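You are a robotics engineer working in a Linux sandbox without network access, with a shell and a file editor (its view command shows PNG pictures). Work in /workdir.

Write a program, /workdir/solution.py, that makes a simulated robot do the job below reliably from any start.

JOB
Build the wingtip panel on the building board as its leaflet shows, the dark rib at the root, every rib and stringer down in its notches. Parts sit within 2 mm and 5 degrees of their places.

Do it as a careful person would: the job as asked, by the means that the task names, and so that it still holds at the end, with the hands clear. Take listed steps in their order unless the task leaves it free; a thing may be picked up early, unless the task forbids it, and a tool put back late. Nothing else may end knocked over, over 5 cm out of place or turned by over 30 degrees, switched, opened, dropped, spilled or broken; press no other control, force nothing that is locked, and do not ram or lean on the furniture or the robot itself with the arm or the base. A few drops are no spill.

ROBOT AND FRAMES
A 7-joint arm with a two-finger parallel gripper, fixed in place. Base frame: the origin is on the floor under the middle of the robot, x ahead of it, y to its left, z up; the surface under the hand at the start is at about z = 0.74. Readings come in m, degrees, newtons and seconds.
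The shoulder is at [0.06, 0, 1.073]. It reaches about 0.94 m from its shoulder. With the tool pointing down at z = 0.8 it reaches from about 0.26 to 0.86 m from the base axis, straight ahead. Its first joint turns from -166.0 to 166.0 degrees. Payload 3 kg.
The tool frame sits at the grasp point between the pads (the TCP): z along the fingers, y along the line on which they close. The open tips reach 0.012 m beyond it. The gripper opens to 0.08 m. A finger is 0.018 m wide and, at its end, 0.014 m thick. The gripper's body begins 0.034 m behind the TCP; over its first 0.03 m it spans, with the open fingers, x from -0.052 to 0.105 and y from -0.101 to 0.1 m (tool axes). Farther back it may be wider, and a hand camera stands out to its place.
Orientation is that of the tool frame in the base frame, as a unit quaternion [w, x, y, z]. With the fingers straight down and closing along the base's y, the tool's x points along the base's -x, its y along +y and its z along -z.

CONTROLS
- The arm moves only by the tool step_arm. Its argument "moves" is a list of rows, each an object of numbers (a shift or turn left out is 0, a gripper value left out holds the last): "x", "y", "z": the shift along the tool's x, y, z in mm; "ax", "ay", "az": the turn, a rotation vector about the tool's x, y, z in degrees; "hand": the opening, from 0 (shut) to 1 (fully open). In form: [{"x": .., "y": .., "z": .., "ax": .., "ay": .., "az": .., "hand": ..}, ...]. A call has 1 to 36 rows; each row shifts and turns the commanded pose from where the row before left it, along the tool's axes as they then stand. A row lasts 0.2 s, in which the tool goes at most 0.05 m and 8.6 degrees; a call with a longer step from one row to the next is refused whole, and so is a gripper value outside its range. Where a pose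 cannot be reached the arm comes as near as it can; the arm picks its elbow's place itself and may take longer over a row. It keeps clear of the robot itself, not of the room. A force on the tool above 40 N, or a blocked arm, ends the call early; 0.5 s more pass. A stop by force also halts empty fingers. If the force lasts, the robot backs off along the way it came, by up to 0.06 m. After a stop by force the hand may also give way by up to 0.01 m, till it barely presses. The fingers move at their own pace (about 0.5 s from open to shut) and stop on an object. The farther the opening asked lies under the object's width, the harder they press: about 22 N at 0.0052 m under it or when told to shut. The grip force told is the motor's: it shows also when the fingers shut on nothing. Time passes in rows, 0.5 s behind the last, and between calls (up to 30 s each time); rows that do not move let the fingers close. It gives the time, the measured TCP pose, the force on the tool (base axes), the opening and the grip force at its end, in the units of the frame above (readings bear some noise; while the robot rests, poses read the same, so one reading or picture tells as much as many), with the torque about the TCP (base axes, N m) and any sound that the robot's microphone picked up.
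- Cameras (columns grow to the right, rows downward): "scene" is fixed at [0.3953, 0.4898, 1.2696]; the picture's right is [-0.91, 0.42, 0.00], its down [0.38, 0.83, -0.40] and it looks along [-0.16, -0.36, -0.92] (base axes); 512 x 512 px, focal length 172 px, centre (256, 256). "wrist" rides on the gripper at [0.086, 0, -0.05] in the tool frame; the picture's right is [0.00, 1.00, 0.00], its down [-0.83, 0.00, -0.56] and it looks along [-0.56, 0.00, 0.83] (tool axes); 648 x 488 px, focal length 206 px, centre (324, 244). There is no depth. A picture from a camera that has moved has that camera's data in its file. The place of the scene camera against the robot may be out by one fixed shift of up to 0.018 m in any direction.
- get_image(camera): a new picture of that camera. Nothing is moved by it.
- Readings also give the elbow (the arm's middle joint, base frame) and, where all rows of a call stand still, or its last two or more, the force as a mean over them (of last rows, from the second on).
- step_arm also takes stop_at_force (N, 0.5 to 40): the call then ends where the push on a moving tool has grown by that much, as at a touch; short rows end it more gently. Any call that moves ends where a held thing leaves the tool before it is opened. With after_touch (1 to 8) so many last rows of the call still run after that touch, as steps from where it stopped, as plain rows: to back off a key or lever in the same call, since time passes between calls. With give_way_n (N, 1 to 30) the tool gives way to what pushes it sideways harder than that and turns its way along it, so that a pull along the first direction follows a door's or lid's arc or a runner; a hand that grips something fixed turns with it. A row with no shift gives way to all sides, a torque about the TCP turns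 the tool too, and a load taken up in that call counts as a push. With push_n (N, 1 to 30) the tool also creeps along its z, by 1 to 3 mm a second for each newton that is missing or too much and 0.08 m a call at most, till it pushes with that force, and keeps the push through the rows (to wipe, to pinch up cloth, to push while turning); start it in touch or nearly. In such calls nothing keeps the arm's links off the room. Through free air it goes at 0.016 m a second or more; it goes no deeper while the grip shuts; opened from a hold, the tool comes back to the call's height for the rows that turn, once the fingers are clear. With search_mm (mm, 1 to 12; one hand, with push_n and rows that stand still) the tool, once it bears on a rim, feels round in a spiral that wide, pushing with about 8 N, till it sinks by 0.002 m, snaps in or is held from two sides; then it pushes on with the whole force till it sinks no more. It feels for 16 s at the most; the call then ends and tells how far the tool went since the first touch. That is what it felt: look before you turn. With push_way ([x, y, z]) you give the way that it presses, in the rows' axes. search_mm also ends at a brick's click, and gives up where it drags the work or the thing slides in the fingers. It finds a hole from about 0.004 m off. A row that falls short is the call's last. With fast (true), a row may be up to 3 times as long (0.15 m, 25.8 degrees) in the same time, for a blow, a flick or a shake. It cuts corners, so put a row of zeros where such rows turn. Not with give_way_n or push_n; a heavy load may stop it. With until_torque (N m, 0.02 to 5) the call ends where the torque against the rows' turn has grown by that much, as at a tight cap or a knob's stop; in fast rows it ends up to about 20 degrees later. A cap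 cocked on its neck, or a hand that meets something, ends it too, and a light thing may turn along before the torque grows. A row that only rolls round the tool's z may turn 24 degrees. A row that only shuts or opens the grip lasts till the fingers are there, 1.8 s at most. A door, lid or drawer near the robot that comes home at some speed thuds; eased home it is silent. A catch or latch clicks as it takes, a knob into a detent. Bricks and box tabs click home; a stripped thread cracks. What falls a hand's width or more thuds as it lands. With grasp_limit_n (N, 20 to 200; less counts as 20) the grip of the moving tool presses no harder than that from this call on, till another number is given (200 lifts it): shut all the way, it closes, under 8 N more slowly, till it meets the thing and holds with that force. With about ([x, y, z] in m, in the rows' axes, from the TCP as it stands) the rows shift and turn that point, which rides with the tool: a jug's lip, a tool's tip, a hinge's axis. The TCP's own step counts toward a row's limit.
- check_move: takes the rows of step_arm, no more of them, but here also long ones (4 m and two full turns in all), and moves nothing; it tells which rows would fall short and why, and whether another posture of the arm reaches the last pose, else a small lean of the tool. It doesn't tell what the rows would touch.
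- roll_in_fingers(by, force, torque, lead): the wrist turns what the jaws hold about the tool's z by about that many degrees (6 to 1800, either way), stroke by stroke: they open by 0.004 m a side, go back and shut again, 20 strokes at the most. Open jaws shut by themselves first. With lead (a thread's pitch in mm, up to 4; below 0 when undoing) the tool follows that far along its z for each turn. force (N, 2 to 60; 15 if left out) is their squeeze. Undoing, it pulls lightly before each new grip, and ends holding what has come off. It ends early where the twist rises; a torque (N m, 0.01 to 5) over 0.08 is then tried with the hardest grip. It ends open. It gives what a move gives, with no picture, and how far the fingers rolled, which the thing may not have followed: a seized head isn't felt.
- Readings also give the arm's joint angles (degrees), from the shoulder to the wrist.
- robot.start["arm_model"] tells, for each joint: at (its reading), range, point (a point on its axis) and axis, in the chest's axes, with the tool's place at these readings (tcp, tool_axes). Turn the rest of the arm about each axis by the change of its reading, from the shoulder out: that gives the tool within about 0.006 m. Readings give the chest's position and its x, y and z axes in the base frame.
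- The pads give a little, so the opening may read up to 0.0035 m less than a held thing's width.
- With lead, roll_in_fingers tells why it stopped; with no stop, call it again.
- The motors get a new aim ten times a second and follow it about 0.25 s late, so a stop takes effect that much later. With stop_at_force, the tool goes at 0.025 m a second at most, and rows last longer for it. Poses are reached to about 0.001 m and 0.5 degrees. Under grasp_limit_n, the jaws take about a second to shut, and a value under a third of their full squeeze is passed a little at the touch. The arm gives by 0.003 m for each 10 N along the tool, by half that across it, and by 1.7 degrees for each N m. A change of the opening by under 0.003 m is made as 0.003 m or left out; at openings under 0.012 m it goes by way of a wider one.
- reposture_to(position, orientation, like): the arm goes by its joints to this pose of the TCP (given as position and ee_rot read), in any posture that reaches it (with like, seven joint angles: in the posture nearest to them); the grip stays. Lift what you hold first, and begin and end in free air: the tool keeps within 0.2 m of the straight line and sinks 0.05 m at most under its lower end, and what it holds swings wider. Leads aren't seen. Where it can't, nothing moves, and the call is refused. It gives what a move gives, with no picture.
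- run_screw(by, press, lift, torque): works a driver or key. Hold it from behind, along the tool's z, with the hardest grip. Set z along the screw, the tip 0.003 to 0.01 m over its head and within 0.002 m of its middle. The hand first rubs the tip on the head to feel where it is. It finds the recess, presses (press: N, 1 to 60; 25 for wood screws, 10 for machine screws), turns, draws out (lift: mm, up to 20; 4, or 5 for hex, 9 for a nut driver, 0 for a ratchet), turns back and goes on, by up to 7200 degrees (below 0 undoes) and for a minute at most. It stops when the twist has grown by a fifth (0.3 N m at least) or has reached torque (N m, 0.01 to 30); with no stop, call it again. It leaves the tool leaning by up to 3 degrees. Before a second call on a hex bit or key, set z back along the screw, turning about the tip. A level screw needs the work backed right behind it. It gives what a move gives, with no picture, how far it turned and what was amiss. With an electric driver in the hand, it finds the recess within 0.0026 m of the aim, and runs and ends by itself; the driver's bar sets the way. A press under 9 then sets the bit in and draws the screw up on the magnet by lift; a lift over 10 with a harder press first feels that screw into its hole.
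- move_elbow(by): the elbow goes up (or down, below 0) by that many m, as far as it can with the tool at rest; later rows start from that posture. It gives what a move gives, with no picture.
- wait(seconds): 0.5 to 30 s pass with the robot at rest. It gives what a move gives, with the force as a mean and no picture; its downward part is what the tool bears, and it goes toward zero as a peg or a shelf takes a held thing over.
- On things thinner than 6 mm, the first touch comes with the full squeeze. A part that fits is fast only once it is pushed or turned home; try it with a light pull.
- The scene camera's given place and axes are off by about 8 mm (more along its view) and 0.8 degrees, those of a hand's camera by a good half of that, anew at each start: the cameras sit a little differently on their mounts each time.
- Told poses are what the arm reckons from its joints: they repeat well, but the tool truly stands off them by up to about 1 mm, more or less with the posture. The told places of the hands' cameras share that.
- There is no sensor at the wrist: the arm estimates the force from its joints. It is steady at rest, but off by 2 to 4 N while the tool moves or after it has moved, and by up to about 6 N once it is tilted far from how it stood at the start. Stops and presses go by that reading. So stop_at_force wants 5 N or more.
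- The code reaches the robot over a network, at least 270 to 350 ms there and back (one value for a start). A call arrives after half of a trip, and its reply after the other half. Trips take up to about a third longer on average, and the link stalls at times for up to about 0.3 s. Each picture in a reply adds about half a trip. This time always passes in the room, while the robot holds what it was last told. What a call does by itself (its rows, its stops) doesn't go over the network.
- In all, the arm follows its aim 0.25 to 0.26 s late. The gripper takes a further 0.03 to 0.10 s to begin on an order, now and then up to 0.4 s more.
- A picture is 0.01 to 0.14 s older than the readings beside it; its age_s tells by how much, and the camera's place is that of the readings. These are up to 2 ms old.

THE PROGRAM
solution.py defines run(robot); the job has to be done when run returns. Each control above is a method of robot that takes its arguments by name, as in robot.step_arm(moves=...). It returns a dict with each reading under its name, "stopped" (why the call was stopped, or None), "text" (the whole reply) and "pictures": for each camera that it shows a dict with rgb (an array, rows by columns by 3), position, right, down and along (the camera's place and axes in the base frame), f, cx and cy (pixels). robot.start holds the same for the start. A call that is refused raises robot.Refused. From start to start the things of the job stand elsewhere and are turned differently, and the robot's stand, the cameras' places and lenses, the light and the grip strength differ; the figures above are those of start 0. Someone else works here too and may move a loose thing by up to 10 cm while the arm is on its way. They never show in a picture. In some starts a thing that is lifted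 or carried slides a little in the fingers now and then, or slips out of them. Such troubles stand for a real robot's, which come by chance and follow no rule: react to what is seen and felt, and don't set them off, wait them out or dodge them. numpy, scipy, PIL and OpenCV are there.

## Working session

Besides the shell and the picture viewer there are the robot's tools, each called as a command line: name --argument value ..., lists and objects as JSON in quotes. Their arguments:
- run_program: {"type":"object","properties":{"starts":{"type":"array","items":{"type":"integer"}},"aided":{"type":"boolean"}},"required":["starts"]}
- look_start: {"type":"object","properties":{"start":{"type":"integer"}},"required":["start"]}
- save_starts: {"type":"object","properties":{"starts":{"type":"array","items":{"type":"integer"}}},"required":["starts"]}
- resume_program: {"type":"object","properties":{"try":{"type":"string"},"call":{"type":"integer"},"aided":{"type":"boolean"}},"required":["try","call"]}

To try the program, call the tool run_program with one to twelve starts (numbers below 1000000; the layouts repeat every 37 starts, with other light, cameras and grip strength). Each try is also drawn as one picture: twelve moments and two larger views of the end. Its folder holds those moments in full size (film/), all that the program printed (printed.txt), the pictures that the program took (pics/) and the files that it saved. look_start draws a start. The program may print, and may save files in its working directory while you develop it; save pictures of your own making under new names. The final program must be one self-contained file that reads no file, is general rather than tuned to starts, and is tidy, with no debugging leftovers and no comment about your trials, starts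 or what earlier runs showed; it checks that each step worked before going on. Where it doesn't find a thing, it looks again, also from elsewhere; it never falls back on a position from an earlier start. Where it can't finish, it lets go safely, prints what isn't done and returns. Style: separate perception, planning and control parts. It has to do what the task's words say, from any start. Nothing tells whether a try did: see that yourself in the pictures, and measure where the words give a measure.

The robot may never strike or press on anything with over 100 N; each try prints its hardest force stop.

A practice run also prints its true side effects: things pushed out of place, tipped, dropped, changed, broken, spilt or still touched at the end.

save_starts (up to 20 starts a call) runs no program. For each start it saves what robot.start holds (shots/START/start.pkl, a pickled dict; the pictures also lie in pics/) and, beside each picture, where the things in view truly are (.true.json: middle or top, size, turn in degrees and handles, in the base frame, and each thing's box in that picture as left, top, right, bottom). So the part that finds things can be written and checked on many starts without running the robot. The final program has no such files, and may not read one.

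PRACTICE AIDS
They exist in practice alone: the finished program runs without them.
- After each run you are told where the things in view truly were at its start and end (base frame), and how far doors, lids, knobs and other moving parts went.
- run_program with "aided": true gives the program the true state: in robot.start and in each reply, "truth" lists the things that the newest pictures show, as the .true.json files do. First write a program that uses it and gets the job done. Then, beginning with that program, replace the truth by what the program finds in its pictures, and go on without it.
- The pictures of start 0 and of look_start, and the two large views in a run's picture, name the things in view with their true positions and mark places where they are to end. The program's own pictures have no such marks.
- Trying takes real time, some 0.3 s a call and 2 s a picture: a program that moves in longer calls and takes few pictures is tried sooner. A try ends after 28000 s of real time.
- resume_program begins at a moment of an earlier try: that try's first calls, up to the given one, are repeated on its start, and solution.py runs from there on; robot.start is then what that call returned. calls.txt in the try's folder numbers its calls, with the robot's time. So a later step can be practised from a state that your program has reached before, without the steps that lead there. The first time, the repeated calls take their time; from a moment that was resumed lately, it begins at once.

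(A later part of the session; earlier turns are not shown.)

```bash
cd /workdir && ls && wc -l dev/*.py && cat dev/e_plan.py
```

```text
__pycache__
an.py
ba1.py
ba2.py
build.py
chk.py
dev
ed.py
joints.txt
lay.py
lib.py
log.txt
meas.py
mont.py
mot.py
p1.py
p2.py
p3.py
pics
rec.sh
rg.sh
runs
shots
shp.py
sl.sh
slides.py
sm.py
solution.py
start0
sv.py
t1.py
t10.py
t11.py
t12.py
t13.py
t14.py
t15.py
t16.py
t17.py
t18.py
t19.py
t2.py
t20.py
t21.py
t22.py
t23.py
t24.py
t25.py
t26.py
t27.py
t28.py
t29.py
t3.py
t30.py
t31.py
t32.py
t33.py
t34.py
t4.py
t5.py
t6.py
t7.py
t8.py
t9.py
tp.py
v
views.pkl
   226 dev/a_geometry.py
   174 dev/b_models.py
    40 dev/base.py
   259 dev/c_fit.py
   383 dev/d_find.py
    39 dev/dbg.py
    22 dev/e1.py
    31 dev/e10.py
     8 dev/e11.py
     7 dev/e12.py
    14 dev/e13.py
    39 dev/e2.py
    32 dev/e3.py
    21 dev/e4.py
    12 dev/e5.py
    36 dev/e6.py
    31 dev/e7.py
    16 dev/e8.py
     2 dev/e8a.py
    21 dev/e9.py
     4 dev/e9a.py
   285 dev/e_plan.py
   203 dev/f_control.py
   604 dev/g_job.py
    59 dev/x.py
  2568 total
# ======================================================================================
# Planning: reach, clearance, routes, viewpoints and grips
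# ======================================================================================

DOWN = pose(pitch=180)
FINGERTIP = 12.7
TRAVEL_HEIGHT = 62.0
PERCH_ROLL = 20.0


def tool_pose(position, heading, pitch=0.0):
    """The tool pointing down with its camera looking toward the heading; pitch leans the fingers that way."""
    return pose(*position, yaw=heading) @ pose(pitch=-pitch) @ DOWN


def straight(start, goal, stride, turn):
    step = to_step(inv(start) @ goal)
    count = int(np.ceil(max(np.linalg.norm(step[:3]) / stride, np.linalg.norm(step[3:]) / turn, 1e-6)))
    return [start @ from_step(step * k / count) for k in range(1, count + 1)]


def nearest_on(path, T):
    """The pose on a path of poses that is nearest to T."""
    steps = [(a, to_step(inv(a) @ b), to_step(inv(a) @ T)) for a, b in zip(path, path[1:])]
    poses = [a @ from_step(step * np.clip(step @ way / (step @ step + 1e-9), 0, 1)) for a, step, way in steps]
    return min(poses, key=lambda P: np.linalg.norm(to_step(inv(P) @ T)))


def lattice(*spans, pitch=24.0):
    return np.array(list(itertools.product(*(np.linspace(a, b, int((b - a) / pitch) + 2) for a, b in spans))))


@dataclass
class Grip:
    """hold: the tool's pose in the part's unrolled frame.  width: the part's, between the fingers.  room: the least gap
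    beside the fingers.  turned: how the part is turned against its seat as it goes in."""
    cost: float
    hold: np.ndarray = None
    width: float = 0.0
    opening: float = 0.0
    room: float = 0.0
    turned: np.ndarray = None


def finger_room(tool, opening, bodies):
    """The least gap between the bodies and the fingers, as these come down and shut."""
    tips = apply(tool, [(x, side * (opening / 2 + y), FINGERTIP) for x in (-9, 9) for y in (0, 14) for side in (-1, 1)])
    if any(b.shape.contains(apply(inv(b.pose), tips)).any() for b in bodies if not isinstance(b, Part)):
        return -5.0
    x, y, z = np.vstack([apply(inv(tool) @ b.pose, b.shape.points) for b in bodies]).T
    thickness = 14 + np.clip(-4 - z, 0, 16) * 0.75
    return np.max([np.abs(x) - 9, np.abs(y) - opening / 2 - thickness, z - FINGERTIP + 1.0], 0).min()


def crowding(room):
    return (max(0.0, 3 - room) / 2) ** 2


def perch(held, board):
    """The tool's pose to let go of a part that it holds on its side: tipped over the board's near edge, foot outward,
    so that it sinks onto its foot."""
    tool = max((pose(roll=PERCH_ROLL) @ tool_pose((0, 0, 0), heading) for heading in (0, 180)),
               key=lambda T: (T @ held.pose)[1, 2])
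    part = apply(tool @ held.pose, held.shape.points)
    middle = apply(tool, held.middle)
    half = np.abs(apply(held.pose, held.shape.points)[:, 1]).max() + 4
    tips = apply(tool, [(0, side * (half + y), FINGERTIP) for y in range(0, 15, 2) for side in (-1, 1)])
    edge = part[:, 1].min() + held.kind.overhang
    _, y, z = np.vstack([part, tips]).T
    return board @ pose(-middle[0], NEAR_EDGE - edge, np.max(np.where(y > edge, 0, -BOARD_THICKNESS) - z) + 0.5) @ tool


def leans_on(part, board):
    """Whether the part stands aslant on the table with its top against the board's near edge."""
    local = inv(board @ pose(y=NEAR_EDGE)) @ part.pose
    x, y, z = apply(local, part.shape.points).T
    return (UPRIGHT < abs(lean_of(local)) < 72 and abs(local[0, 0]) > 0.95 and local[1, 2] > 0 and abs(x.mean()) < 120
            and z.min() < 4 - BOARD_THICKNESS and y.max() > -2)


def foot_push(part, board):
    """The tool's poses, on the table, before and after it pushes a leaning part's foot toward the board."""
    x, y, _ = apply(inv(board) @ part.pose, part.shape.points).T
    return [board @ tool_pose(((x.min() + x.max()) / 2, place - 9, FINGERTIP - BOARD_THICKNESS), 90)
            for place in (y.min() - 7, NEAR_EDGE - part.kind.width - 3)]


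class Planner:
    """Knows what the arm reaches and keeps the hand and its load off the leaflet."""

    NEAREST = 290.0
    HAND = np.vstack([lattice((-32, 32), (-101, 101), (-125, -34)), lattice((-52, 105), (-45, 45), (-110, -34)),
                      lattice((-60, 60), (-60, 60), (-290, -125), pitch=45), lattice((-9, 9), (-32, 32), (-34, 13))])

    def __init__(self, start, tool, mount):
        model = start["arm_model"]
        chest = frame(start["chest axes"], 1000 * np.asarray(start["chest position"]))
        self.shoulder, elbow, wrist = apply(chest, 1000 * np.asarray(model["point"]))[[1, 3, 5]]
        self.span = np.linalg.norm(elbow - self.shoulder) + np.linalg.norm(wrist - elbow)
        self.wrist = apply(inv(tool), wrist)
        self.spin_zero = model["at"][6] + np.degrees(np.arctan2(self.wrist[1], self.wrist[0]))
        self.spin_middle, self.spin_reach = np.mean(model["range"][6]), np.ptp(model["range"][6]) / 2
        self.mount = mount
        self.leaflet = None

    def bearing(self, point):
        return float(np.degrees(np.arctan2(point[1] - self.shoulder[1], point[0] - self.shoulder[0])))

    def point_at(self, bearing, radius, height):
        return apply(pose(*self.shoulder[:2], height, yaw=bearing), (radius, 0, 0))

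    def radius(self, T):
        return np.linalg.norm((T[:3, 3] - self.shoulder)[:2])

    def spin(self, T):
        """The last joint's angle at this pose, from the middle of its range."""
        x, y, _ = apply(inv(T), self.shoulder)
        return wrap(self.spin_zero - np.degrees(np.arctan2(y, x)) - self.spin_middle)

    def slack(self, T):
        """How much farther the arm could stretch at this pose."""
        x, y, z = apply(inv(T), self.shoulder)
        return self.span - np.hypot(np.hypot(x, y) - np.hypot(*self.wrist[:2]), z - self.wrist[2])

    def clearance(self, poses, load=None):
        """The least distance of the hand, and of the body that it holds, from the leaflet."""
        if self.leaflet is None:
            return np.inf
        points = self.HAND if load is None else np.vstack([self.HAND, apply(load.pose, load.shape.points[::9])])
        x, y, z = np.vstack([apply(inv(self.leaflet) @ T, points) for T in poses]).T
        front = z * np.sin(np.radians(LEAFLET_LEAN)) - y * np.cos(np.radians(LEAFLET_LEAN))
        return np.max([front, np.abs(x) - LEAFLET_SIZE[0] / 2, y - LEAFLET_SIZE[1], z - LEAFLET_SIZE[2]], 0).min()

    def strain(self, poses, load=None):
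        """Grows as the poses come near the leaflet or the arm's limits; from about 1 on they are out of bounds."""
        shortfalls = [(60 - self.clearance(poses, load)) / 57, (40 - min(map(self.slack, poses))) / 34,
                      (self.NEAREST + 50 - min(map(self.radius, poses))) / 50,
                      (max(abs(self.spin(T)) for T in poses) - self.spin_reach + 50) / 38]
        return float(np.sum(np.clip(shortfalls, 0, None) ** 4))

    def _polar(self, T):
        bearing, heading = self.bearing(T[:3, 3]), yaw_of(T @ DOWN)
        relative = wrap(heading - bearing + self.spin_middle) - self.spin_middle
        lean = to_step(inv(tool_pose(T[:3, 3], heading)) @ T)[3:]
        return np.r_[bearing, self.radius(T), T[2, 3], relative, lean]

    def _from_polar(self, q):
        return tool_pose(self.point_at(*q[:3]), q[0] + q[3]) @ from_step(np.r_[0, 0, 0, q[4:]])

    def _rows(self, corners):
        poses = []
        for a, b in zip(corners, corners[1:]):
            d = b - a
            way = np.linalg.norm([np.radians(d[0]) * max(a[1], b[1]), d[1], d[2]])
            count = int(np.ceil(max(way / 42.0, (abs(d[0] + d[3]) + np.linalg.norm(d[4:])) / 7.5) - 1e-3))
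            poses += [self._from_polar(a + d * k / count) for k in range(1, count + 1)]
        return poses

    def route(self, start, goal, load=None):
        """A way up, across and down to the goal that swings inward where the leaflet is in the way."""
        a, b = self._polar(start), self._polar(goal)
        points = [(0, 0, FINGERTIP)] if load is None else apply(load.pose, load.shape.corners)
        hang = max(T[2, 3] - apply(T, points)[:, 2].min() for T in (start, goal))
        over_a, over_b = a.copy(), b.copy()
        over_a[2], over_b[2] = (max(q[2], TABLE_Z + TRAVEL_HEIGHT + hang) for q in (a, b))
        routes = [self._rows([a, over_a, over_b, b])]
        for inward in (40, 90, 150, 220):
            in_a, in_b = over_a.copy(), over_b.copy()
            in_a[1] = in_b[1] = max(min(a[1], b[1]) - inward, self.NEAREST)
            routes.append(self._rows([a, over_a, in_a, in_b, over_b, b]))
        wanted = min(30.0, self.clearance([start, goal], load) - 1.0)
        return max(routes, key=lambda poses: min(wanted, self.clearance(poses + [goal], load))) or [goal]

    def viewpoint(self, target, height, heading, ahead, pitch=0.0):
        """The tool's pose with its camera that high over the target and that many degrees short of it."""
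        T = tool_pose((0, 0, 0), heading, pitch)
        eye = apply(pose(*target, yaw=heading), (-height * np.tan(np.radians(ahead)), 0, height))
        return shifted(T, *(eye - (T @ self.mount)[:3, 3]))

    def within_reach(self, T):
        """The pose, moved toward the shoulder or away from it as far as the arm needs to be at ease."""
        q = self._polar(T)
        radii = np.arange(max(q[1], self.NEAREST + 20), self.NEAREST, -5)
        return next((P for radius in radii for P in [self._from_polar(np.r_[q[0], radius, q[2:]])]
                     if self.slack(P) > 25), T)

    def easiest(self, poses):
        """The first of the poses that strains little, else the one that strains least."""
        return min(poses, key=lambda T: max(self.strain([T]), 0.2))

    def grip(self, part, goal, others, refused=()):
        """The grip on the sides of an upright part that lets it be set down at the goal."""
        kind, stance, best = part.kind, unrolled(part.pose), Grip(np.inf)
        opening = kind.width + 13 + 2 * part.shape.high[2] * abs(np.sin(np.radians(lean_of(part.pose))))
        shifts, rises = kind.grip_shifts, (0,)
        if part.is_stray:
            shifts, rises = (*shifts, *np.linspace(-0.6, 0.6, 8) * part.shape.high[0]), (0, 2, 4.5, 6.6, 10)
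        for rise, shift, flip, pitch, turn in itertools.product(rises, shifts, (0, 180), (0, -7, -14), kind.turns):
            x, z = kind.grip[0] + (shift if flip else -shift), kind.grip[1] + rise + 9 * np.sin(np.radians(-pitch))
            bite = part.shape.points[np.abs(part.shape.points[:, 0] - x) < 7, 2].max() - z + FINGERTIP
            cost = abs(shift - shifts[0]) / 150 + abs(pitch) / 25 + 0.03 * (flip == 0) + rise / 8
            cost += part.is_stray * (3 / max(bite - 2, 0.1)) ** 2
            if cost > best.cost:
                continue
            held = tool_pose((x, 0, z), flip, pitch)
            pick_cost, hold = min(((self.strain([stance @ T]) + abs(roll) / 25, T)
                                   for roll in (0, -4, 4, -8, 8) for T in [pose(roll=roll) @ held]), key=lambda c: c[0])
            place_cost, turned = min(((self.strain([goal @ T @ held], Body(kind.shape, inv(held))) + (roll / 7) ** 2, T)
                                      for roll in kind.rolls for T in [pose(yaw=turn) @ pose(roll=roll)]),
                                     key=lambda c: c[0])
            room = finger_room(stance @ hold, opening, others)
            if part.is_stray:
                parts = [body for body in others if isinstance(body, Part)]
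                room = min(room, finger_room(goal @ turned @ held, kind.width + 8, parts))
            cost += pick_cost + place_cost + crowding(room)
            cost += sum(np.linalg.norm(to_step(inv(stance @ hold) @ T)) < 15 for T in refused)
            if cost < best.cost:
                best = Grip(cost, hold, kind.width, opening, room, turned)
        return best

    def pinch(self, part, board, others):
        """The grip on a part as it lies, low down on whichever sides it shows, that lets it be perched on the board."""
        stance, best = unrolled(part.pose), Grip(np.inf)
        points = apply(inv(stance) @ part.pose, part.shape.points)
        for x, flip, gap in itertools.product(np.linspace(-0.7, 0.7, 15) * part.shape.high[0], (0, 180), (5.0, 2.5)):
            _, y, z = points[np.abs(points[:, 0] - x) < 9].T
            hold = tool_pose((x, (y.min() + y.max()) / 2, z.min() + FINGERTIP + 0.8), flip)
            held, opening = part.moved(inv(stance @ hold)), np.ptp(y) + 2 * gap
            room = finger_room(stance @ hold, opening, others)
            cost = (self.strain([stance @ hold]) + self.strain([perch(held, board)], held) + crowding(room)
                    + abs(x) / 200 + 1 / gap - np.ptp(y) / 10)
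            if cost < best.cost:
                best = Grip(cost, hold, np.ptp(y), opening, room, np.eye(4))
        return best

    def drag(self, part, board, others):
        """The tool's poses before and after its shut fingers draw a hemmed-in part aside, if that frees it."""
        points = apply(part.pose, part.shape.points)
        ways = [side * unrolled(part.pose)[:3, 1] for side in (-1, 1)]
        room, away = max(((self.pinch(part.moved(pose(*30 * way)), board, others).room, way) for way in ways),
                         key=lambda r: r[0])
        top = np.r_[part.middle[:2], points[:, 2].max() + FINGERTIP]
        tools = [self.easiest([tool_pose(top + offset * away, yaw_of(part.pose) + turn) for turn in (90, -90)])
                 for offset in range(0, 12, 2)]
        tool = next((T for T in tools if finger_room(T, 0, others) > 1.5), None)
        if room > 2 and tool is not None and points[:, 2].min() < BOARD_Z + 2.5:
            return tool, shifted(tool, *30 * away)
        return None


def target(seat, seats):
    """Where the part goes in the board's frame, so that it meets the notches of the parts as they stand."""
    x, y = seat.place[:2, 3]
    if seat.kind.shape is RIB:
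        tail, nose, middle = (apply(s.filled, (x, dy, z)) for s, (dy, z) in zip(seats, ((7, 10), (-4.5, 18), (0, 17))))
        slope = (nose[0] - tail[0]) / (nose[1] - tail[1])
        on_chord = tail[0] + slope * (middle[1] - tail[1])
        return pose((on_chord + middle[0]) / 2, middle[1], yaw=90 - np.degrees(slope)) @ pose(-LANES["spar"][0])
    if seat.kind.shape is STRINGER:
        notches = np.array([apply(s.filled, (y, 0, seat.place[2, 3])) for s in seats if s.kind.shape is RIB])
        slope, middle = np.polyfit(notches[:, 0], notches[:, 1], 1)
        return pose(0, middle, seat.place[2, 3], yaw=np.degrees(slope))
    return seat.place


def misplacement(shape, actual, wanted):
    """How far the part's foot is off at its worse end: along, across and in height."""
    ends = np.array([shape.low * (1, 0, 0), shape.high * (1, 0, 0)])
    return np.abs(apply(inv(wanted) @ actual, ends) - ends).max(0)


def is_in_place(seat, actual, slack=0.0):
    """Whether a part at this pose in the board's frame sits as it should, give or take the slack on each axis."""
    off = misplacement(seat.kind.shape, actual, seat.place)
    return bool(np.all(off < np.add((1.6, 1.8, 1.9), slack))) and abs(lean_of(actual)) < 4.5 + 3 * np.min(slack)


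def presses(seat):
    """The points on a part's top at which it stands too high, the worst first, each with how far it should sink."""
    shape, found = seat.kind.shape, []
    for x in (-50, 10, 62) if shape is RIB else (-112, 0, 112):
        top = (x, 0, shape.points[np.abs(shape.points[:, 0] - x) < 9, 2].max())
        point = apply(seat.filled, top)
        found.append((point, point[2] - apply(seat.place, top)[2]))
    return sorted((press for press in found if press[1] > 0.8), key=lambda press: -press[1])
```

```bash
cd /workdir && cat dev/g_job.py
```

```text
# ======================================================================================
# The job: looking around
# ======================================================================================


class Scout:
    """Carries the hand camera about and keeps what it has found: the panel, the leaflet and the loose parts."""

    def __init__(self, hand):
        self.hand, self.planner, self.camera = hand, hand.planner, hand.camera
        self.panel = None
        self.rack = []
        self.loose = []
        self.leads = []
        self.missed = {}

    def look_from(self, tool):
        with suppress(OutOfReach):
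            self.hand.travel(self.planner.within_reach(tool), None if self.hand.held else Arm.FULL_OPENING)
        return self.camera.look()

    def overview(self, bearing):
        return self.look_from(tool_pose(self.planner.point_at(bearing, 330, TABLE_Z + 350), bearing, 12))

    def overviews(self, near, turns=(0, -25, 25)):
        """Overviews toward a point and to both sides of it, each with the middle of what it shows."""
        first = self.planner.bearing(near)
        for turn in turns:
            yield self.overview(first + turn), self.planner.point_at(first + turn, 560, TABLE_Z)

    def sightings_of_board(self, near):
        """Overviews that show the board, each with the board's rough pose."""
        for overview, middle in self.overviews(near, (0, -25, 25, -50, 50, 12)):
            seen = find_board(overview, middle, 600, self.hand.load())
            log('board?', seen and seen.support)  #DBG
            if seen and seen.support > 0.35:
                yield overview, level(seen.pose, BOARD_Z)

    def survey(self):
        """Finds the board and the leaflet, the hand camera's true place on its mount, and its colour cast."""
        planner = self.planner
        hint = find_board(View(self.hand.picture("scene")), (250, 250), 800)
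        near = hint.pose if hint and hint.support > 0.5 else self.hand.tool
        for overview, board in self.sightings_of_board(near[:3, 3]):
            centre, heading = board[:3, 3], planner.bearing(board[:3, 3])
            views = [self.look_from(planner.viewpoint(centre, height, heading + turn, ahead))
                     for turn, height, ahead in ((-75, 200, 20), (0, 230, 15), (75, 200, 20), (150, 200, 20))]
            correction, board, error = calibrate(views, board)
            log('calibration', to_step(correction), error, board[:3, 3], yaw_of(board))  #DBG
            if error < 1.0:
                self.camera.correction, self.camera.white = correction, paper_colour(views, board)
                self.panel = Panel(board)
                overview.pose = overview.told @ correction
                self.note_leaflet([overview, views[1]])
                return
        raise Setback("the building board is not to be seen")

    def note_leaflet(self, views):
        """Finds the leaflet in these views, or else in further overviews."""
        board = Body(BOARD, self.panel.pose)
        further = ([overview] for overview, _ in self.overviews(board.middle, (-20, 20, 0)))
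        for some in itertools.chain([views], further):
            leaflet = find_leaflet(some, board)
            log('leaflet', leaflet and leaflet.support, leaflet and to_step(inv(board.pose) @ leaflet.pose))  #DBG
            if leaflet and leaflet.support > 0.6:
                self.planner.leaflet = leaflet.pose
                return

    def find_board_again(self):
        panel, planner = self.panel, self.planner
        for overview, board in self.sightings_of_board(panel.pose[:3, 3]):
            turned = abs(wrap(yaw_of(board) - yaw_of(panel.pose))) > 90
            panel.pose = board @ END_FOR_END if turned else board
            view = self.look_from(planner.viewpoint(board[:3, 3], 230, planner.bearing(board[:3, 3]), 15))
            if panel.follow(view, self.hand.load(), 12.0):
                log('board again', panel.pose[:3, 3], yaw_of(panel.pose))  #DBG
                self.note_leaflet([overview, view])
                return
        raise Setback("the building board is not to be seen")

    def fixtures(self):
        leaflet = self.planner.leaflet
        return self.panel.bodies() + ([] if leaflet is None else [Body(LEAFLET, leaflet)])

    def around(self, part):
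        """The other things that may be near a part."""
        return self.panel.bodies() + self.rack + [p for p in self.loose if p is not part and p.quality > 0]

    def strays(self, kind):
        return [p for p in self.loose if p.is_stray and p.kind is kind]

    def note_stray(self, part):
        self.loose.append(replace(part, quality=0.0, is_stray=True))
        return self.loose[-1]

    def note_found(self, found, is_outdated):
        """Puts newly found parts in the place of those that they are or that are outdated."""
        self.loose = found + [p for p in self.loose if (p.is_stray or not is_outdated(p))
                              and all(overlap(p, q) < 0.4 or p.is_stray and p.kind is not q.kind for q in found)]

    def is_on_bench(self, T):
        return np.linalg.norm((T - self.panel.pose)[:2, 3]) < 620 and 380 < self.planner.radius(T) < 900

    def look_at(self, centre, height, headings, aheads=(22, 30)):
        return self.look_from(self.planner.easiest([self.planner.viewpoint(centre, height, heading, ahead)
                                                    for ahead in aheads for heading in headings]))

    def scan_for_strips(self, centre):
        """Looks at the surroundings of a point from two sides and notes the loose strips there."""
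        centre, bearing = np.array([*centre[:2], TABLE_Z + REST_HEIGHT]), self.planner.bearing(centre)
        views = [self.look_at(centre, height, bearing + np.array(turns))
                 for height, turns in ((260, (0, 30, -30)), (220, (70, -70)))]
        wanted = Counter(s.kind for s in self.panel.seats if s.filled is None and s.kind.shape is not RIB)
        found = find_strips(views, wanted, centre, 330, self.fixtures())
        log('scan', centre)  #DBG
        for p in found: log('  found', p.kind.name, p.pose[:3, 3], yaw_of(p.pose), to_step(pose(yaw=-yaw_of(p.pose)) @ p.pose)[3:5], p.quality)  #DBG
        self.note_found(found, lambda p: p.shape is not RIB and np.linalg.norm(p.pose[:3, 3] - centre) < 150)

    def scan_for_ribs(self, centre):
        """Looks for the rack near a point, then along its slots, and notes the ribs in them."""
        centre, bearing = np.array([*centre[:2], TABLE_Z + RACK_FLOOR]), self.planner.bearing(centre)
        seen = find_rack(self.look_at(centre, 240, bearing + np.array((0, 30, -30))), centre, self.fixtures())
        log('rack?', centre, seen and (seen.pose[:3, 3], yaw_of(seen.pose), seen.quality))  #DBG
        if seen is None or seen.quality < 0.66:
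            return
        ends = yaw_of(seen.pose) + np.array((0, 180))
        views = [self.look_at(seen.pose[:3, 3], 200, [end + turn for turn in turns for end in ends], (20, 30, 38))
                 for turns in ((0, 12, -12), (30, -30))]
        seen = fit(views[:1], [Body(RACK, seen.pose)], (5, 20, 1, 0.3, 0.3, 2), self.fixtures(), [((0, 1), (6, 25))])
        found = find_ribs(views, Body(RACK, seen.pose), self.fixtures())
        log('rack', seen.pose[:3, 3], yaw_of(seen.pose), seen.quality, [(p.kind.name[0], round(float(p.quality), 2), int(yaw_of(p.pose))) for p in found])  #DBG
        self.rack = [Body(RACK, seen.pose)]
        self.note_found(found, lambda p: p.shape is RIB)

    def places_to_look(self, kind):
        """Where a part of that kind may be: where one was glimpsed or missed, then where an overview shows its like."""
        while self.leads:
            yield self.leads.pop()
        yield from [p.pose[:3, 3] for p in self.loose if p.kind is kind and not p.is_stray][:1]
        for overview, middle in self.overviews(self.panel.pose[:3, 3]):
            scanned = []
            for _ in range(3):
                known = self.fixtures() + [p for p in self.loose if p.quality > 0.7]
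                likes = (blue_plates(overview, middle, 600, 5) if kind.shape is RIB
                         else crests(overview, kind, middle, 600, known))
                places = [T[:3, 3] for T in likes if self.is_on_bench(T)]
                places = [p for p in places if all(np.linalg.norm(p - q) > 110 for q in scanned)][:1]
                scanned += places
                yield from places

    def locate(self, kind):
        places = self.places_to_look(kind)
        scan, good = (self.scan_for_ribs, 0.45) if kind.shape is RIB else (self.scan_for_strips, 0.62)
        while True:
            parts = [p for p in self.loose if p.kind is kind and p.quality > good and not p.is_stray]
            if parts:
                return max(parts, key=lambda p: p.quality)
            place = next(places, None)
            if place is None:
                if kind in self.missed:
                    self.note_stray(self.missed.pop(kind))
                raise Setback(f"no {kind.name} is to be seen")
            scan(place)

    def doubt(self, part):
        """Forgets a part and its neighbours, so that their place is looked at anew."""
        if not part.is_stray:
            self.loose = [p for p in self.loose if p.is_stray or np.linalg.norm(p.middle - part.middle) > 200]
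            self.leads.append(part.middle)
            self.missed[part.kind] = part

    def recover(self, stray, hints):
        """Looks for a stray from several sides and ever more widely, then closely; tells whether it was found."""
        centre, bearing = (*stray.middle[:2], TABLE_Z + REST_HEIGHT), self.planner.bearing(stray.middle)
        others = self.around(stray)
        for height, turn, reach, swing in ((210, 70, 30, 12), (240, -70, 110, 40), (320, 70, 220, 60)):
            views = [self.look_at(centre, height + 30, bearing + np.array((0, 30, -30))),
                     self.look_at(centre, height, bearing + np.array((turn, -turn)))]
            found = find_fallen(views, stray, others, reach, swing, hints)
            log('fallen?', reach, found.kind.name, found.middle, yaw_of(found.pose), lean_of(found.pose), found.quality)  #DBG
            if found.quality > 0.5:
                views = [self.look_at(found.middle, 150, yaw_of(found.pose) + side + np.array((0, 180)), (25, 35))
                         for side in (50, -50)]
                guesses = [found] + [found.rolled(180)] * (abs(lean_of(found.pose)) > 60)
                seen = max((fit_fallen(views, guess, others, 4) for guess in guesses), key=lambda f: f.quality)
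                log('  close', found.at(seen.pose).middle, yaw_of(seen.pose), lean_of(seen.pose), seen.pose[2, 0] * 57.3, seen.support, seen.lengthwise)  #DBG
                if seen.quality > 0.6:
                    stray.pose, stray.quality = seen.pose, seen.quality
                    return True
        stray.quality = 0.0
        return False

    def look_at_board(self, tools):
        """Views from these poses, placed by the board as they show it."""
        panel, views = self.panel, []
        for tool in tools:
            view = self.look_from(tool)
            if not panel.follow(view):
                raise BoardMoved()
            views.append((view, inv(panel.pose) @ view.pose))
        for view, place in views:
            view.pose = panel.pose @ place
        return [view for view, _ in views]

    def inspection_poses(self, seat):
        """Poses that look along a seat from both sides of it, or with no seat across the board from all along it."""
        def effort(heading):
            turn = abs(wrap(heading - yaw_of(self.hand.command @ DOWN)))
            return planner.strain([planner.viewpoint(place[:3, 3], 170, heading, 28)]) + turn / 250

        panel, planner = self.panel, self.planner
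        if seat:
            place = panel.pose @ seat.place
            way = min(yaw_of(place), yaw_of(place) + 180, key=effort)
            spots = apply(pose(*place[:3, 3], yaw=way), [(0, -55, 0), (0, 55, 0)])
        else:
            way, spots = planner.bearing(panel.pose[:3, 3]), apply(panel.pose, [(x, 0, 0) for x in (-115, 0, 115)])
        return [planner.easiest([planner.viewpoint(spot, height, way, 28) for height in (170, 200)]) for spot in spots]

    def inspect(self, seat=None):
        """Measures the parts on the board, with an eye to one seat or else to all; gives the seats that seem amiss."""
        panel, views = self.panel, self.look_at_board(self.inspection_poses(seat))
        amiss = []
        for other in panel.seats:
            if other.filled is not None:
                seen = panel.refit(other, views, (1, 1, 1, 1, 0.5, 0.5))
                log('INSPECT', other, to_step(inv(other.place) @ inv(panel.pose) @ seen.pose), seen.support, seen.lengthwise, seen.samples, misplacement(other.kind.shape, inv(panel.pose) @ seen.pose, other.place), 'J' * (seat in (None, other)))  #DBG
                if seen.support > 0.55 and seen.samples > 40:
                    other.filled = inv(panel.pose) @ seen.pose
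                if seat in (None, other):
                    if seen.support <= 0.55 or not is_in_place(other, other.filled, 0.2 * other.faults):
                        amiss.append(other)
                elif seen.support > 0.7 and seen.samples > 200 and not is_in_place(other, other.filled, 1.0):
                    amiss.append(other)
        return amiss

    def confirmed(self, suspects):
        return [seat for seat in suspects if seat in self.inspect(seat)]


# ======================================================================================
# The job: building
# ======================================================================================

PATIENCE = 4


class Fetcher:
    """Gets the part for a seat into the hand, upright."""

    APPROACH = 45.0

    def __init__(self, hand, scout):
        self.hand, self.scout, self.planner = hand, scout, hand.planner
        self.refused = []
        self.grip = self.taken_at = None

    @property
    def grip_serves(self):
        return all(T is not self.taken_at for T in self.refused)

    def fetch(self, seat):
        """A stray comes first.  Tells whether the hand holds a part; it does not if a stray lies in the seat."""
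        scout = self.scout
        strays = scout.strays(seat.kind)
        if not any(self.retrieve(stray, seat) for stray in strays):
            lacking = sum(s.kind is seat.kind and s.filled is None for s in scout.panel.seats)
            if len(strays) >= lacking and all(stray.quality > 0 for stray in strays):
                raise Setback(f"the fallen {seat.kind.name} is not to be had")
            part = scout.locate(seat.kind)
            self.take(part, self.planner.grip(part, scout.panel.pose @ seat.place, scout.around(part), self.refused))
        return self.hand.held is not None

    def retrieve(self, stray, seat):
        """Takes a stray; one that lies on its side is first stood up against the board's edge.  Where the fingers
< truncated lines 276-305 >
        """Looks at the part from just over it, takes it and lifts it."""
        hand, scout, name = self.hand, self.scout, part.kind.name
        log('grip', grip.cost, to_step(grip.hold @ DOWN), to_step(grip.turned), grip.opening, grip.room)  #DBG
        self.grip, self.taken_at = grip, unrolled(part.pose) @ grip.hold
        hand.travel(shifted(self.taken_at, z=self.APPROACH), grip.opening)
        seen = fit_below(hand.camera.look(), part, scout.around(part))
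        log('  near', to_step(inv(part.pose) @ seen.pose), seen.support, seen.lengthwise, seen.samples)  #DBG
        if seen.support < 0.65 or seen.quality < 0.55:
            scout.doubt(part)
            raise Setback(f"the {name} is no longer where it was seen")
        pick = unrolled(seen.pose) @ grip.hold
        hand.line(shifted(pick, z=25), rest=0)
        if abs(lean_of(seen.pose)) > UPRIGHT:
            hand.touch_down(pick)
        else:
            hand.touch(shifted(pick, z=max(0.0, TABLE_Z + FINGERTIP + 1.2 - pick[2, 3])), stride=4, force=8)
        log('  down', to_step(inv(pick) @ hand.tool), hand.force)  #DBG
        if not hand.grasp(part.at(seen.pose), grip):
            scout.doubt(part)
            self.refused.append(self.taken_at)
            raise Setback(f"the fingers did not close on the {name}")
        scout.loose.remove(part)
        scout.missed.pop(part.kind, None)
        self.taken_at = hand.command
        hand.rise(25, stride=8)
        if hand.holds_upright():
            play = (1.0, 0.7, 1.5) if part.shape is RIB else (1.0, *part.kind.play[1:])
            hand.see_hold(hand.camera.look(), scout.panel.parts(), play)

    def put_down(self, tool):
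        """Lets the held part go at this pose, or where it meets something just over it; gives it as a stray."""
        self.hand.travel(shifted(tool, z=12))
        self.hand.touch(tool, stride=2, force=6)
        log('  put down', to_step(inv(tool) @ self.hand.tool))  #DBG
        return self.scout.note_stray(self.hand.release())

    def drag_free(self, part, before, after):
        hand = self.hand
        hand.travel(shifted(before, z=10), 0.0)
        hand.line(shifted(before, z=2), stride=3)
        hand.wipe(shifted(after, z=2))
        log('  dragged', to_step(inv(after) @ hand.tool), hand.force)  #DBG
        part.pose = after @ inv(before) @ part.pose
        hand.rise()

    def push_upright(self, part):
        """Pushes the foot of a part that leans on the board's edge toward it, with the sides of both fingers."""
        hand = self.hand
        before, after = foot_push(part, self.scout.panel.facing)
        hand.travel(shifted(before, z=10), 60.0)
        hand.touch_down(before)
        hand.touch(shifted(after, z=hand.command[2, 3] - after[2, 3]), stride=2, force=8)
        log('  pushed', to_step(inv(after) @ hand.tool))  #DBG
        hand.line(hand.command @ pose(x=6), stride=3, rest=0)
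        hand.rise()


class Setter:
    """Sets the held part into its seat."""

    NUDGES = [(0, 0), (0, 0), (0, 0.4), (0, -0.4), (-0.8, 0), (0.8, 0)]

    def __init__(self, hand, panel, turned):
        self.hand, self.panel, self.turned = hand, panel, turned

    def sight(self, seat):
        """The held part's pose in the board's frame, from one picture of both."""
        view, panel = self.hand.camera.look(), self.panel
        part = self.hand.see_hold(view, panel.parts())
        if not panel.follow(view, [part]):
            raise BoardMoved()
        for other in panel.bearers(seat):
            seen = panel.refit(other, [view], (0.2, 0.2, 0.1, 0.3, 0.03, 0.1), [part])
            if seen.support > 0.6:
                other.filled = inv(panel.pose) @ seen.pose
        log('  filled', *[to_step(inv(s.place) @ s.filled)[[0, 1, 5]] for s in panel.bearers(seat)])  #DBG
        return inv(panel.pose) @ part.pose

    def align(self, seat, offset):
        """Brings the held part to its target with this offset.  The arm comes to rest a little off its aim, and
        differently each time, so the errors of several arrivals are averaged."""
        hand, shape = self.hand, self.hand.held.shape
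        arrivals = 0
        for attempt in range(12):
            actual = self.sight(seat)
            wanted = target(seat, self.panel.seats) @ offset @ self.turned
            error = to_step(inv(wanted) @ actual)
            along, across, height = misplacement(shape, actual, wanted)
            log('  align', attempt, error, along, across)  #DBG
            allowed = seat.kind.tolerance + 0.02 * attempt
            if max(along, across) < allowed and height < 1.5:
                break
            arrivals = 0 if max(along, across) > 1.2 else arrivals + 1
            turning = abs(np.radians(error[5])) * shape.high[0] > 0.55 * allowed
            error *= [1, 1, 1, abs(error[3]) > 0.5, abs(error[4]) > 0.4, turning]
            goal = hand.command @ hand.held.pose @ inv(from_step(error / np.clip(arrivals, 1, 3))) @ inv(hand.held.pose)
            hand.run([goal @ pose(z=-3, yaw=turning), goal, goal])
        if max(along, across) > 2 or height > 4:
            raise Hindrance(f"the {seat.kind.name} does not come to rest over its seat")

    def shift_on_board(self, x=0.0, y=0.0, z=0.0):
        return shifted(self.hand.command, *(self.panel.pose[:3, :3] @ (x, y, z)))

    def height_over(self, seat):
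        """How far the held part's foot is over its seat, by the arm's readings."""
        return (inv(self.panel.pose) @ self.hand.tool @ self.hand.held.pose)[2, 3] - seat.place[2, 3]

    def lower(self, seat, height):
        """Lowers the held part to this height over its seat, or till it or the fingers would touch."""
        depth = min(self.height_over(seat) - height, (inv(self.panel.pose) @ self.hand.tool)[2, 3] - FINGERTIP - 1.5)
        touched = self.hand.touch(self.shift_on_board(z=-depth), stride=1.5, force=6)
        log('DOWN', touched, depth, self.height_over(seat), self.hand.force, self.hand.torque)  #DBG
        return touched

    def lead_in(self, seat):
        """Sets the stringer on the notches' lower rims and slides it up to the higher ones."""
        toward = -np.sign(seat.place[1, 3])
        if self.lower(seat, NOTCH_RIM - 1.2):
            self.hand.line(self.shift_on_board(z=-1.2))
        self.hand.line(self.shift_on_board(y=toward * (LEAD_IN + 0.6)), stride=0.6)
        log('  slid', to_step(inv(target(seat, self.panel.seats) @ self.turned) @ self.sight(seat)), self.hand.force)  #DBG
        self.hand.line(self.shift_on_board(y=-toward * 0.4))

    def slide_home(self):
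        """Slides a rib that bears on the floor of the spar's notch toward its nose, till its slot drops over it."""
        hand = self.hand
        hand.line(self.shift_on_board(z=-1.8))
        for _ in range(14):
            lag = (inv(self.panel.pose) @ hand.command - inv(self.panel.pose) @ hand.tool)[:3, 3]
            log('  slide', lag, hand.force)  #DBG
            if lag[2] > -0.5 or lag[1] > 1.6:
                break
            hand.run([self.shift_on_board(y=0.25, z=1.0)] + [self.shift_on_board(y=0.5)] * 2)
        hand.command = self.shift_on_board(y=-lag[1])

    def work_in(self, seat):
        """Lowers the part into its seat; where it is held up, it is lifted a little and tried a hair to the side."""
        last = np.zeros(2)
        for offset in seat.kind.feels:
            if any(offset):
                x, y, _ = seat.place[:3, :3] @ (*(offset - last), 0)
                self.hand.run([self.shift_on_board(z=2.0)] + [self.shift_on_board(x, y, 2.0)] * 2)
            last = np.array(offset)
            self.lower(seat, -1.0)
            if seat.kind.shape is RIB and not any(offset) and seat.kind.caught < self.height_over(seat) < 15:
                log('  bears', to_step(inv(seat.place @ self.turned) @ self.sight(seat)))  #DBG
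                self.slide_home()
                self.lower(seat, -1.0)
            if self.height_over(seat) < seat.kind.caught:
                return True
        return False

    def settle(self, seat):
        """Brings a part that is in its seat fully down.  A strip is laid against its brackets on one side and at the
        root, so that the notches of all three line up."""
        if self.panel.bearers(seat):
            self.hand.line(self.shift_on_board(z=-np.clip(self.height_over(seat), 0, 3)), stride=1)
        else:
            self.hand.line(self.shift_on_board(-0.9, 0.8 * np.sign(seat.place[1, 3])))

    @staticmethod
    def hover(seat):
        """The offset from its target at which a part begins to go down."""
        kind, outward = seat.kind, np.sign(seat.place[1, 3])
        return pose(-2.0 * (kind.shape is RIB), outward * LEAD_IN * (kind.shape is STRINGER), kind.entry + 3.0)

    def approach(self, seat):
        over_seat = self.panel.pose @ shifted(target(seat, self.panel.seats) @ self.hover(seat), z=14)
        self.hand.travel(over_seat @ self.turned @ inv(self.hand.held.pose))

    def insert(self, seat):
        """Tells whether the part went in and was let go.  If not, it is still held just over the seat."""
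        hand, kind = self.hand, seat.kind
        for along, across in self.NUDGES:
            self.align(seat, pose(along, across) @ self.hover(seat))
            top = hand.command
            if kind.shape is STRINGER:
                self.lead_in(seat)
            if self.work_in(seat):
                actual = self.sight(seat)
                log('  sits', (along, across), to_step(inv(seat.place @ self.turned) @ actual))  #DBG
                if misplacement(kind.shape, actual, seat.place @ self.turned)[2] < kind.caught + 1.5:
                    self.settle(seat)
                    seat.filled = target(seat, self.panel.seats)
                    hand.release()
                    return True
            log('  stuck', (along, across))  #DBG
            hand.line(top, stride=4)
        return False


class Builder:
    """Fills the seats in the leaflet's order and checks each."""

    def __init__(self, robot):
        self.hand = Hand(robot)
        self.scout = Scout(self.hand)
        self.fetcher = Fetcher(self.hand, self.scout)
        self.has_lost_board = False

    def next_seat(self):
        """The first seat that can be worked on; one that keeps failing waits for the others and is given up at last."""
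        panel = self.scout.panel
        ready = [s for s in panel.seats
                 if not s.is_checked and s.tries < 3 * PATIENCE and all(b.is_checked for b in panel.bearers(s))]
        held = [s for s in ready if self.hand.held and s.kind is self.hand.held.kind]
        return min(held or ready, key=lambda s: s.tries // PATIENCE, default=None)

    def fill(self, seat):
        hand, fetcher = self.hand, self.fetcher
        if hand.held and not (hand.held.kind is seat.kind and hand.holds_upright() and fetcher.grip_serves):
            fetcher.put_down(fetcher.taken_at)
        if hand.held or fetcher.fetch(seat):
            setter = Setter(hand, self.scout.panel, fetcher.grip.turned)
            setter.approach(seat)
            if not setter.insert(seat):
                for bearer in self.scout.panel.bearers(seat):
                    bearer.is_checked = False
                fetcher.put_down(shifted(hand.command, z=-seat.kind.entry))
                raise Setback(f"the {seat.kind.name} does not go into its seat")

    def press_down(self, seat):
        """Presses a part down with the shut fingers where it stands too high."""
        hand, board = self.hand, self.scout.panel.pose
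        along = yaw_of(board @ seat.place)
        for point, excess in presses(seat):
            tool = hand.planner.easiest([tool_pose(apply(board, point) + (0, 0, FINGERTIP), along + turn, pitch)
                                         for pitch in (0, -14) for turn in (0, 180)])
            hand.travel(shifted(tool, z=8), 0.0)
            hand.touch(shifted(tool, z=-excess - 1.5), stride=1.2, force=8)
            log('  pressed', point, excess, to_step(inv(tool) @ hand.tool)[:3])  #DBG
            hand.rise()

    def check(self, seat):
        """Inspects the seat's part, and after the last one all parts.  One that is still amiss at a second look is
        pressed down or set anew."""
        scout, panel = self.scout, self.scout.panel
        amiss = scout.confirmed(scout.inspect(seat))
        if not amiss and all(s.is_checked or s is seat for s in panel.seats):
            amiss = scout.confirmed(scout.inspect())
        seat.is_checked = True
        for other in amiss:
            print(f"the {other} does not sit as it should")
            log('AMISS', other)  #DBG
            other.is_checked, other.faults = False, other.faults + 1
        for other in amiss:
            is_only_high = presses(other) and is_in_place(other, other.filled, (1, 1, 7))
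            if is_only_high and (other.faults % 2 or not panel.is_free(other)):
                self.press_down(other)
            elif panel.is_free(other):
                scout.note_stray(other.kind.at(panel.pose @ other.filled))
                other.filled = None

    def work_on(self, seat):
        seat.tries += 1
        log('=====', seat)  #DBG
        try:
            if self.has_lost_board:
                self.scout.find_board_again()
                self.has_lost_board = False
            if seat.filled is None:
                self.fill(seat)
            self.check(seat)
        except Setback as setback:
            print(setback)
            log('SETBACK', setback)  #DBG
            self.has_lost_board |= isinstance(setback, BoardMoved)
            if isinstance(setback, Hindrance) and self.hand.held:
                self.fetcher.refused.append(self.fetcher.taken_at)
            if isinstance(setback, Slip):
                log('SLIP at', self.hand.tool[:3, 3], (inv(self.scout.panel.pose) @ self.hand.tool)[:3, 3])  #DBG
                self.scout.note_stray(setback.part)

    def let_go(self):
        """Puts a part that is still held back where it was taken, or else down where the hand is."""
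        hand = self.hand
        with suppress(Setback):
            if hand.held:
                self.fetcher.put_down(self.fetcher.taken_at)
        with suppress(Setback):
            if hand.held:
                hand.touch(shifted(hand.command, z=TABLE_Z + FINGERTIP - hand.command[2, 3]), stride=3, force=6)
                hand.release()

    def build(self):
        """Builds as much as it can and gives the seats that are not done."""
        self.scout.survey()
        while seat := self.next_seat():
            self.work_on(seat)
        self.let_go()
        return [seat for seat in self.scout.panel.seats if not seat.is_checked]


def run(robot):
    try:
        undone = ", ".join(map(str, Builder(robot).build()))
        print(f"not done: {undone}" if undone else "the panel is built")
    except Setback as setback:
        print(f"the panel is not built: {setback}")
```

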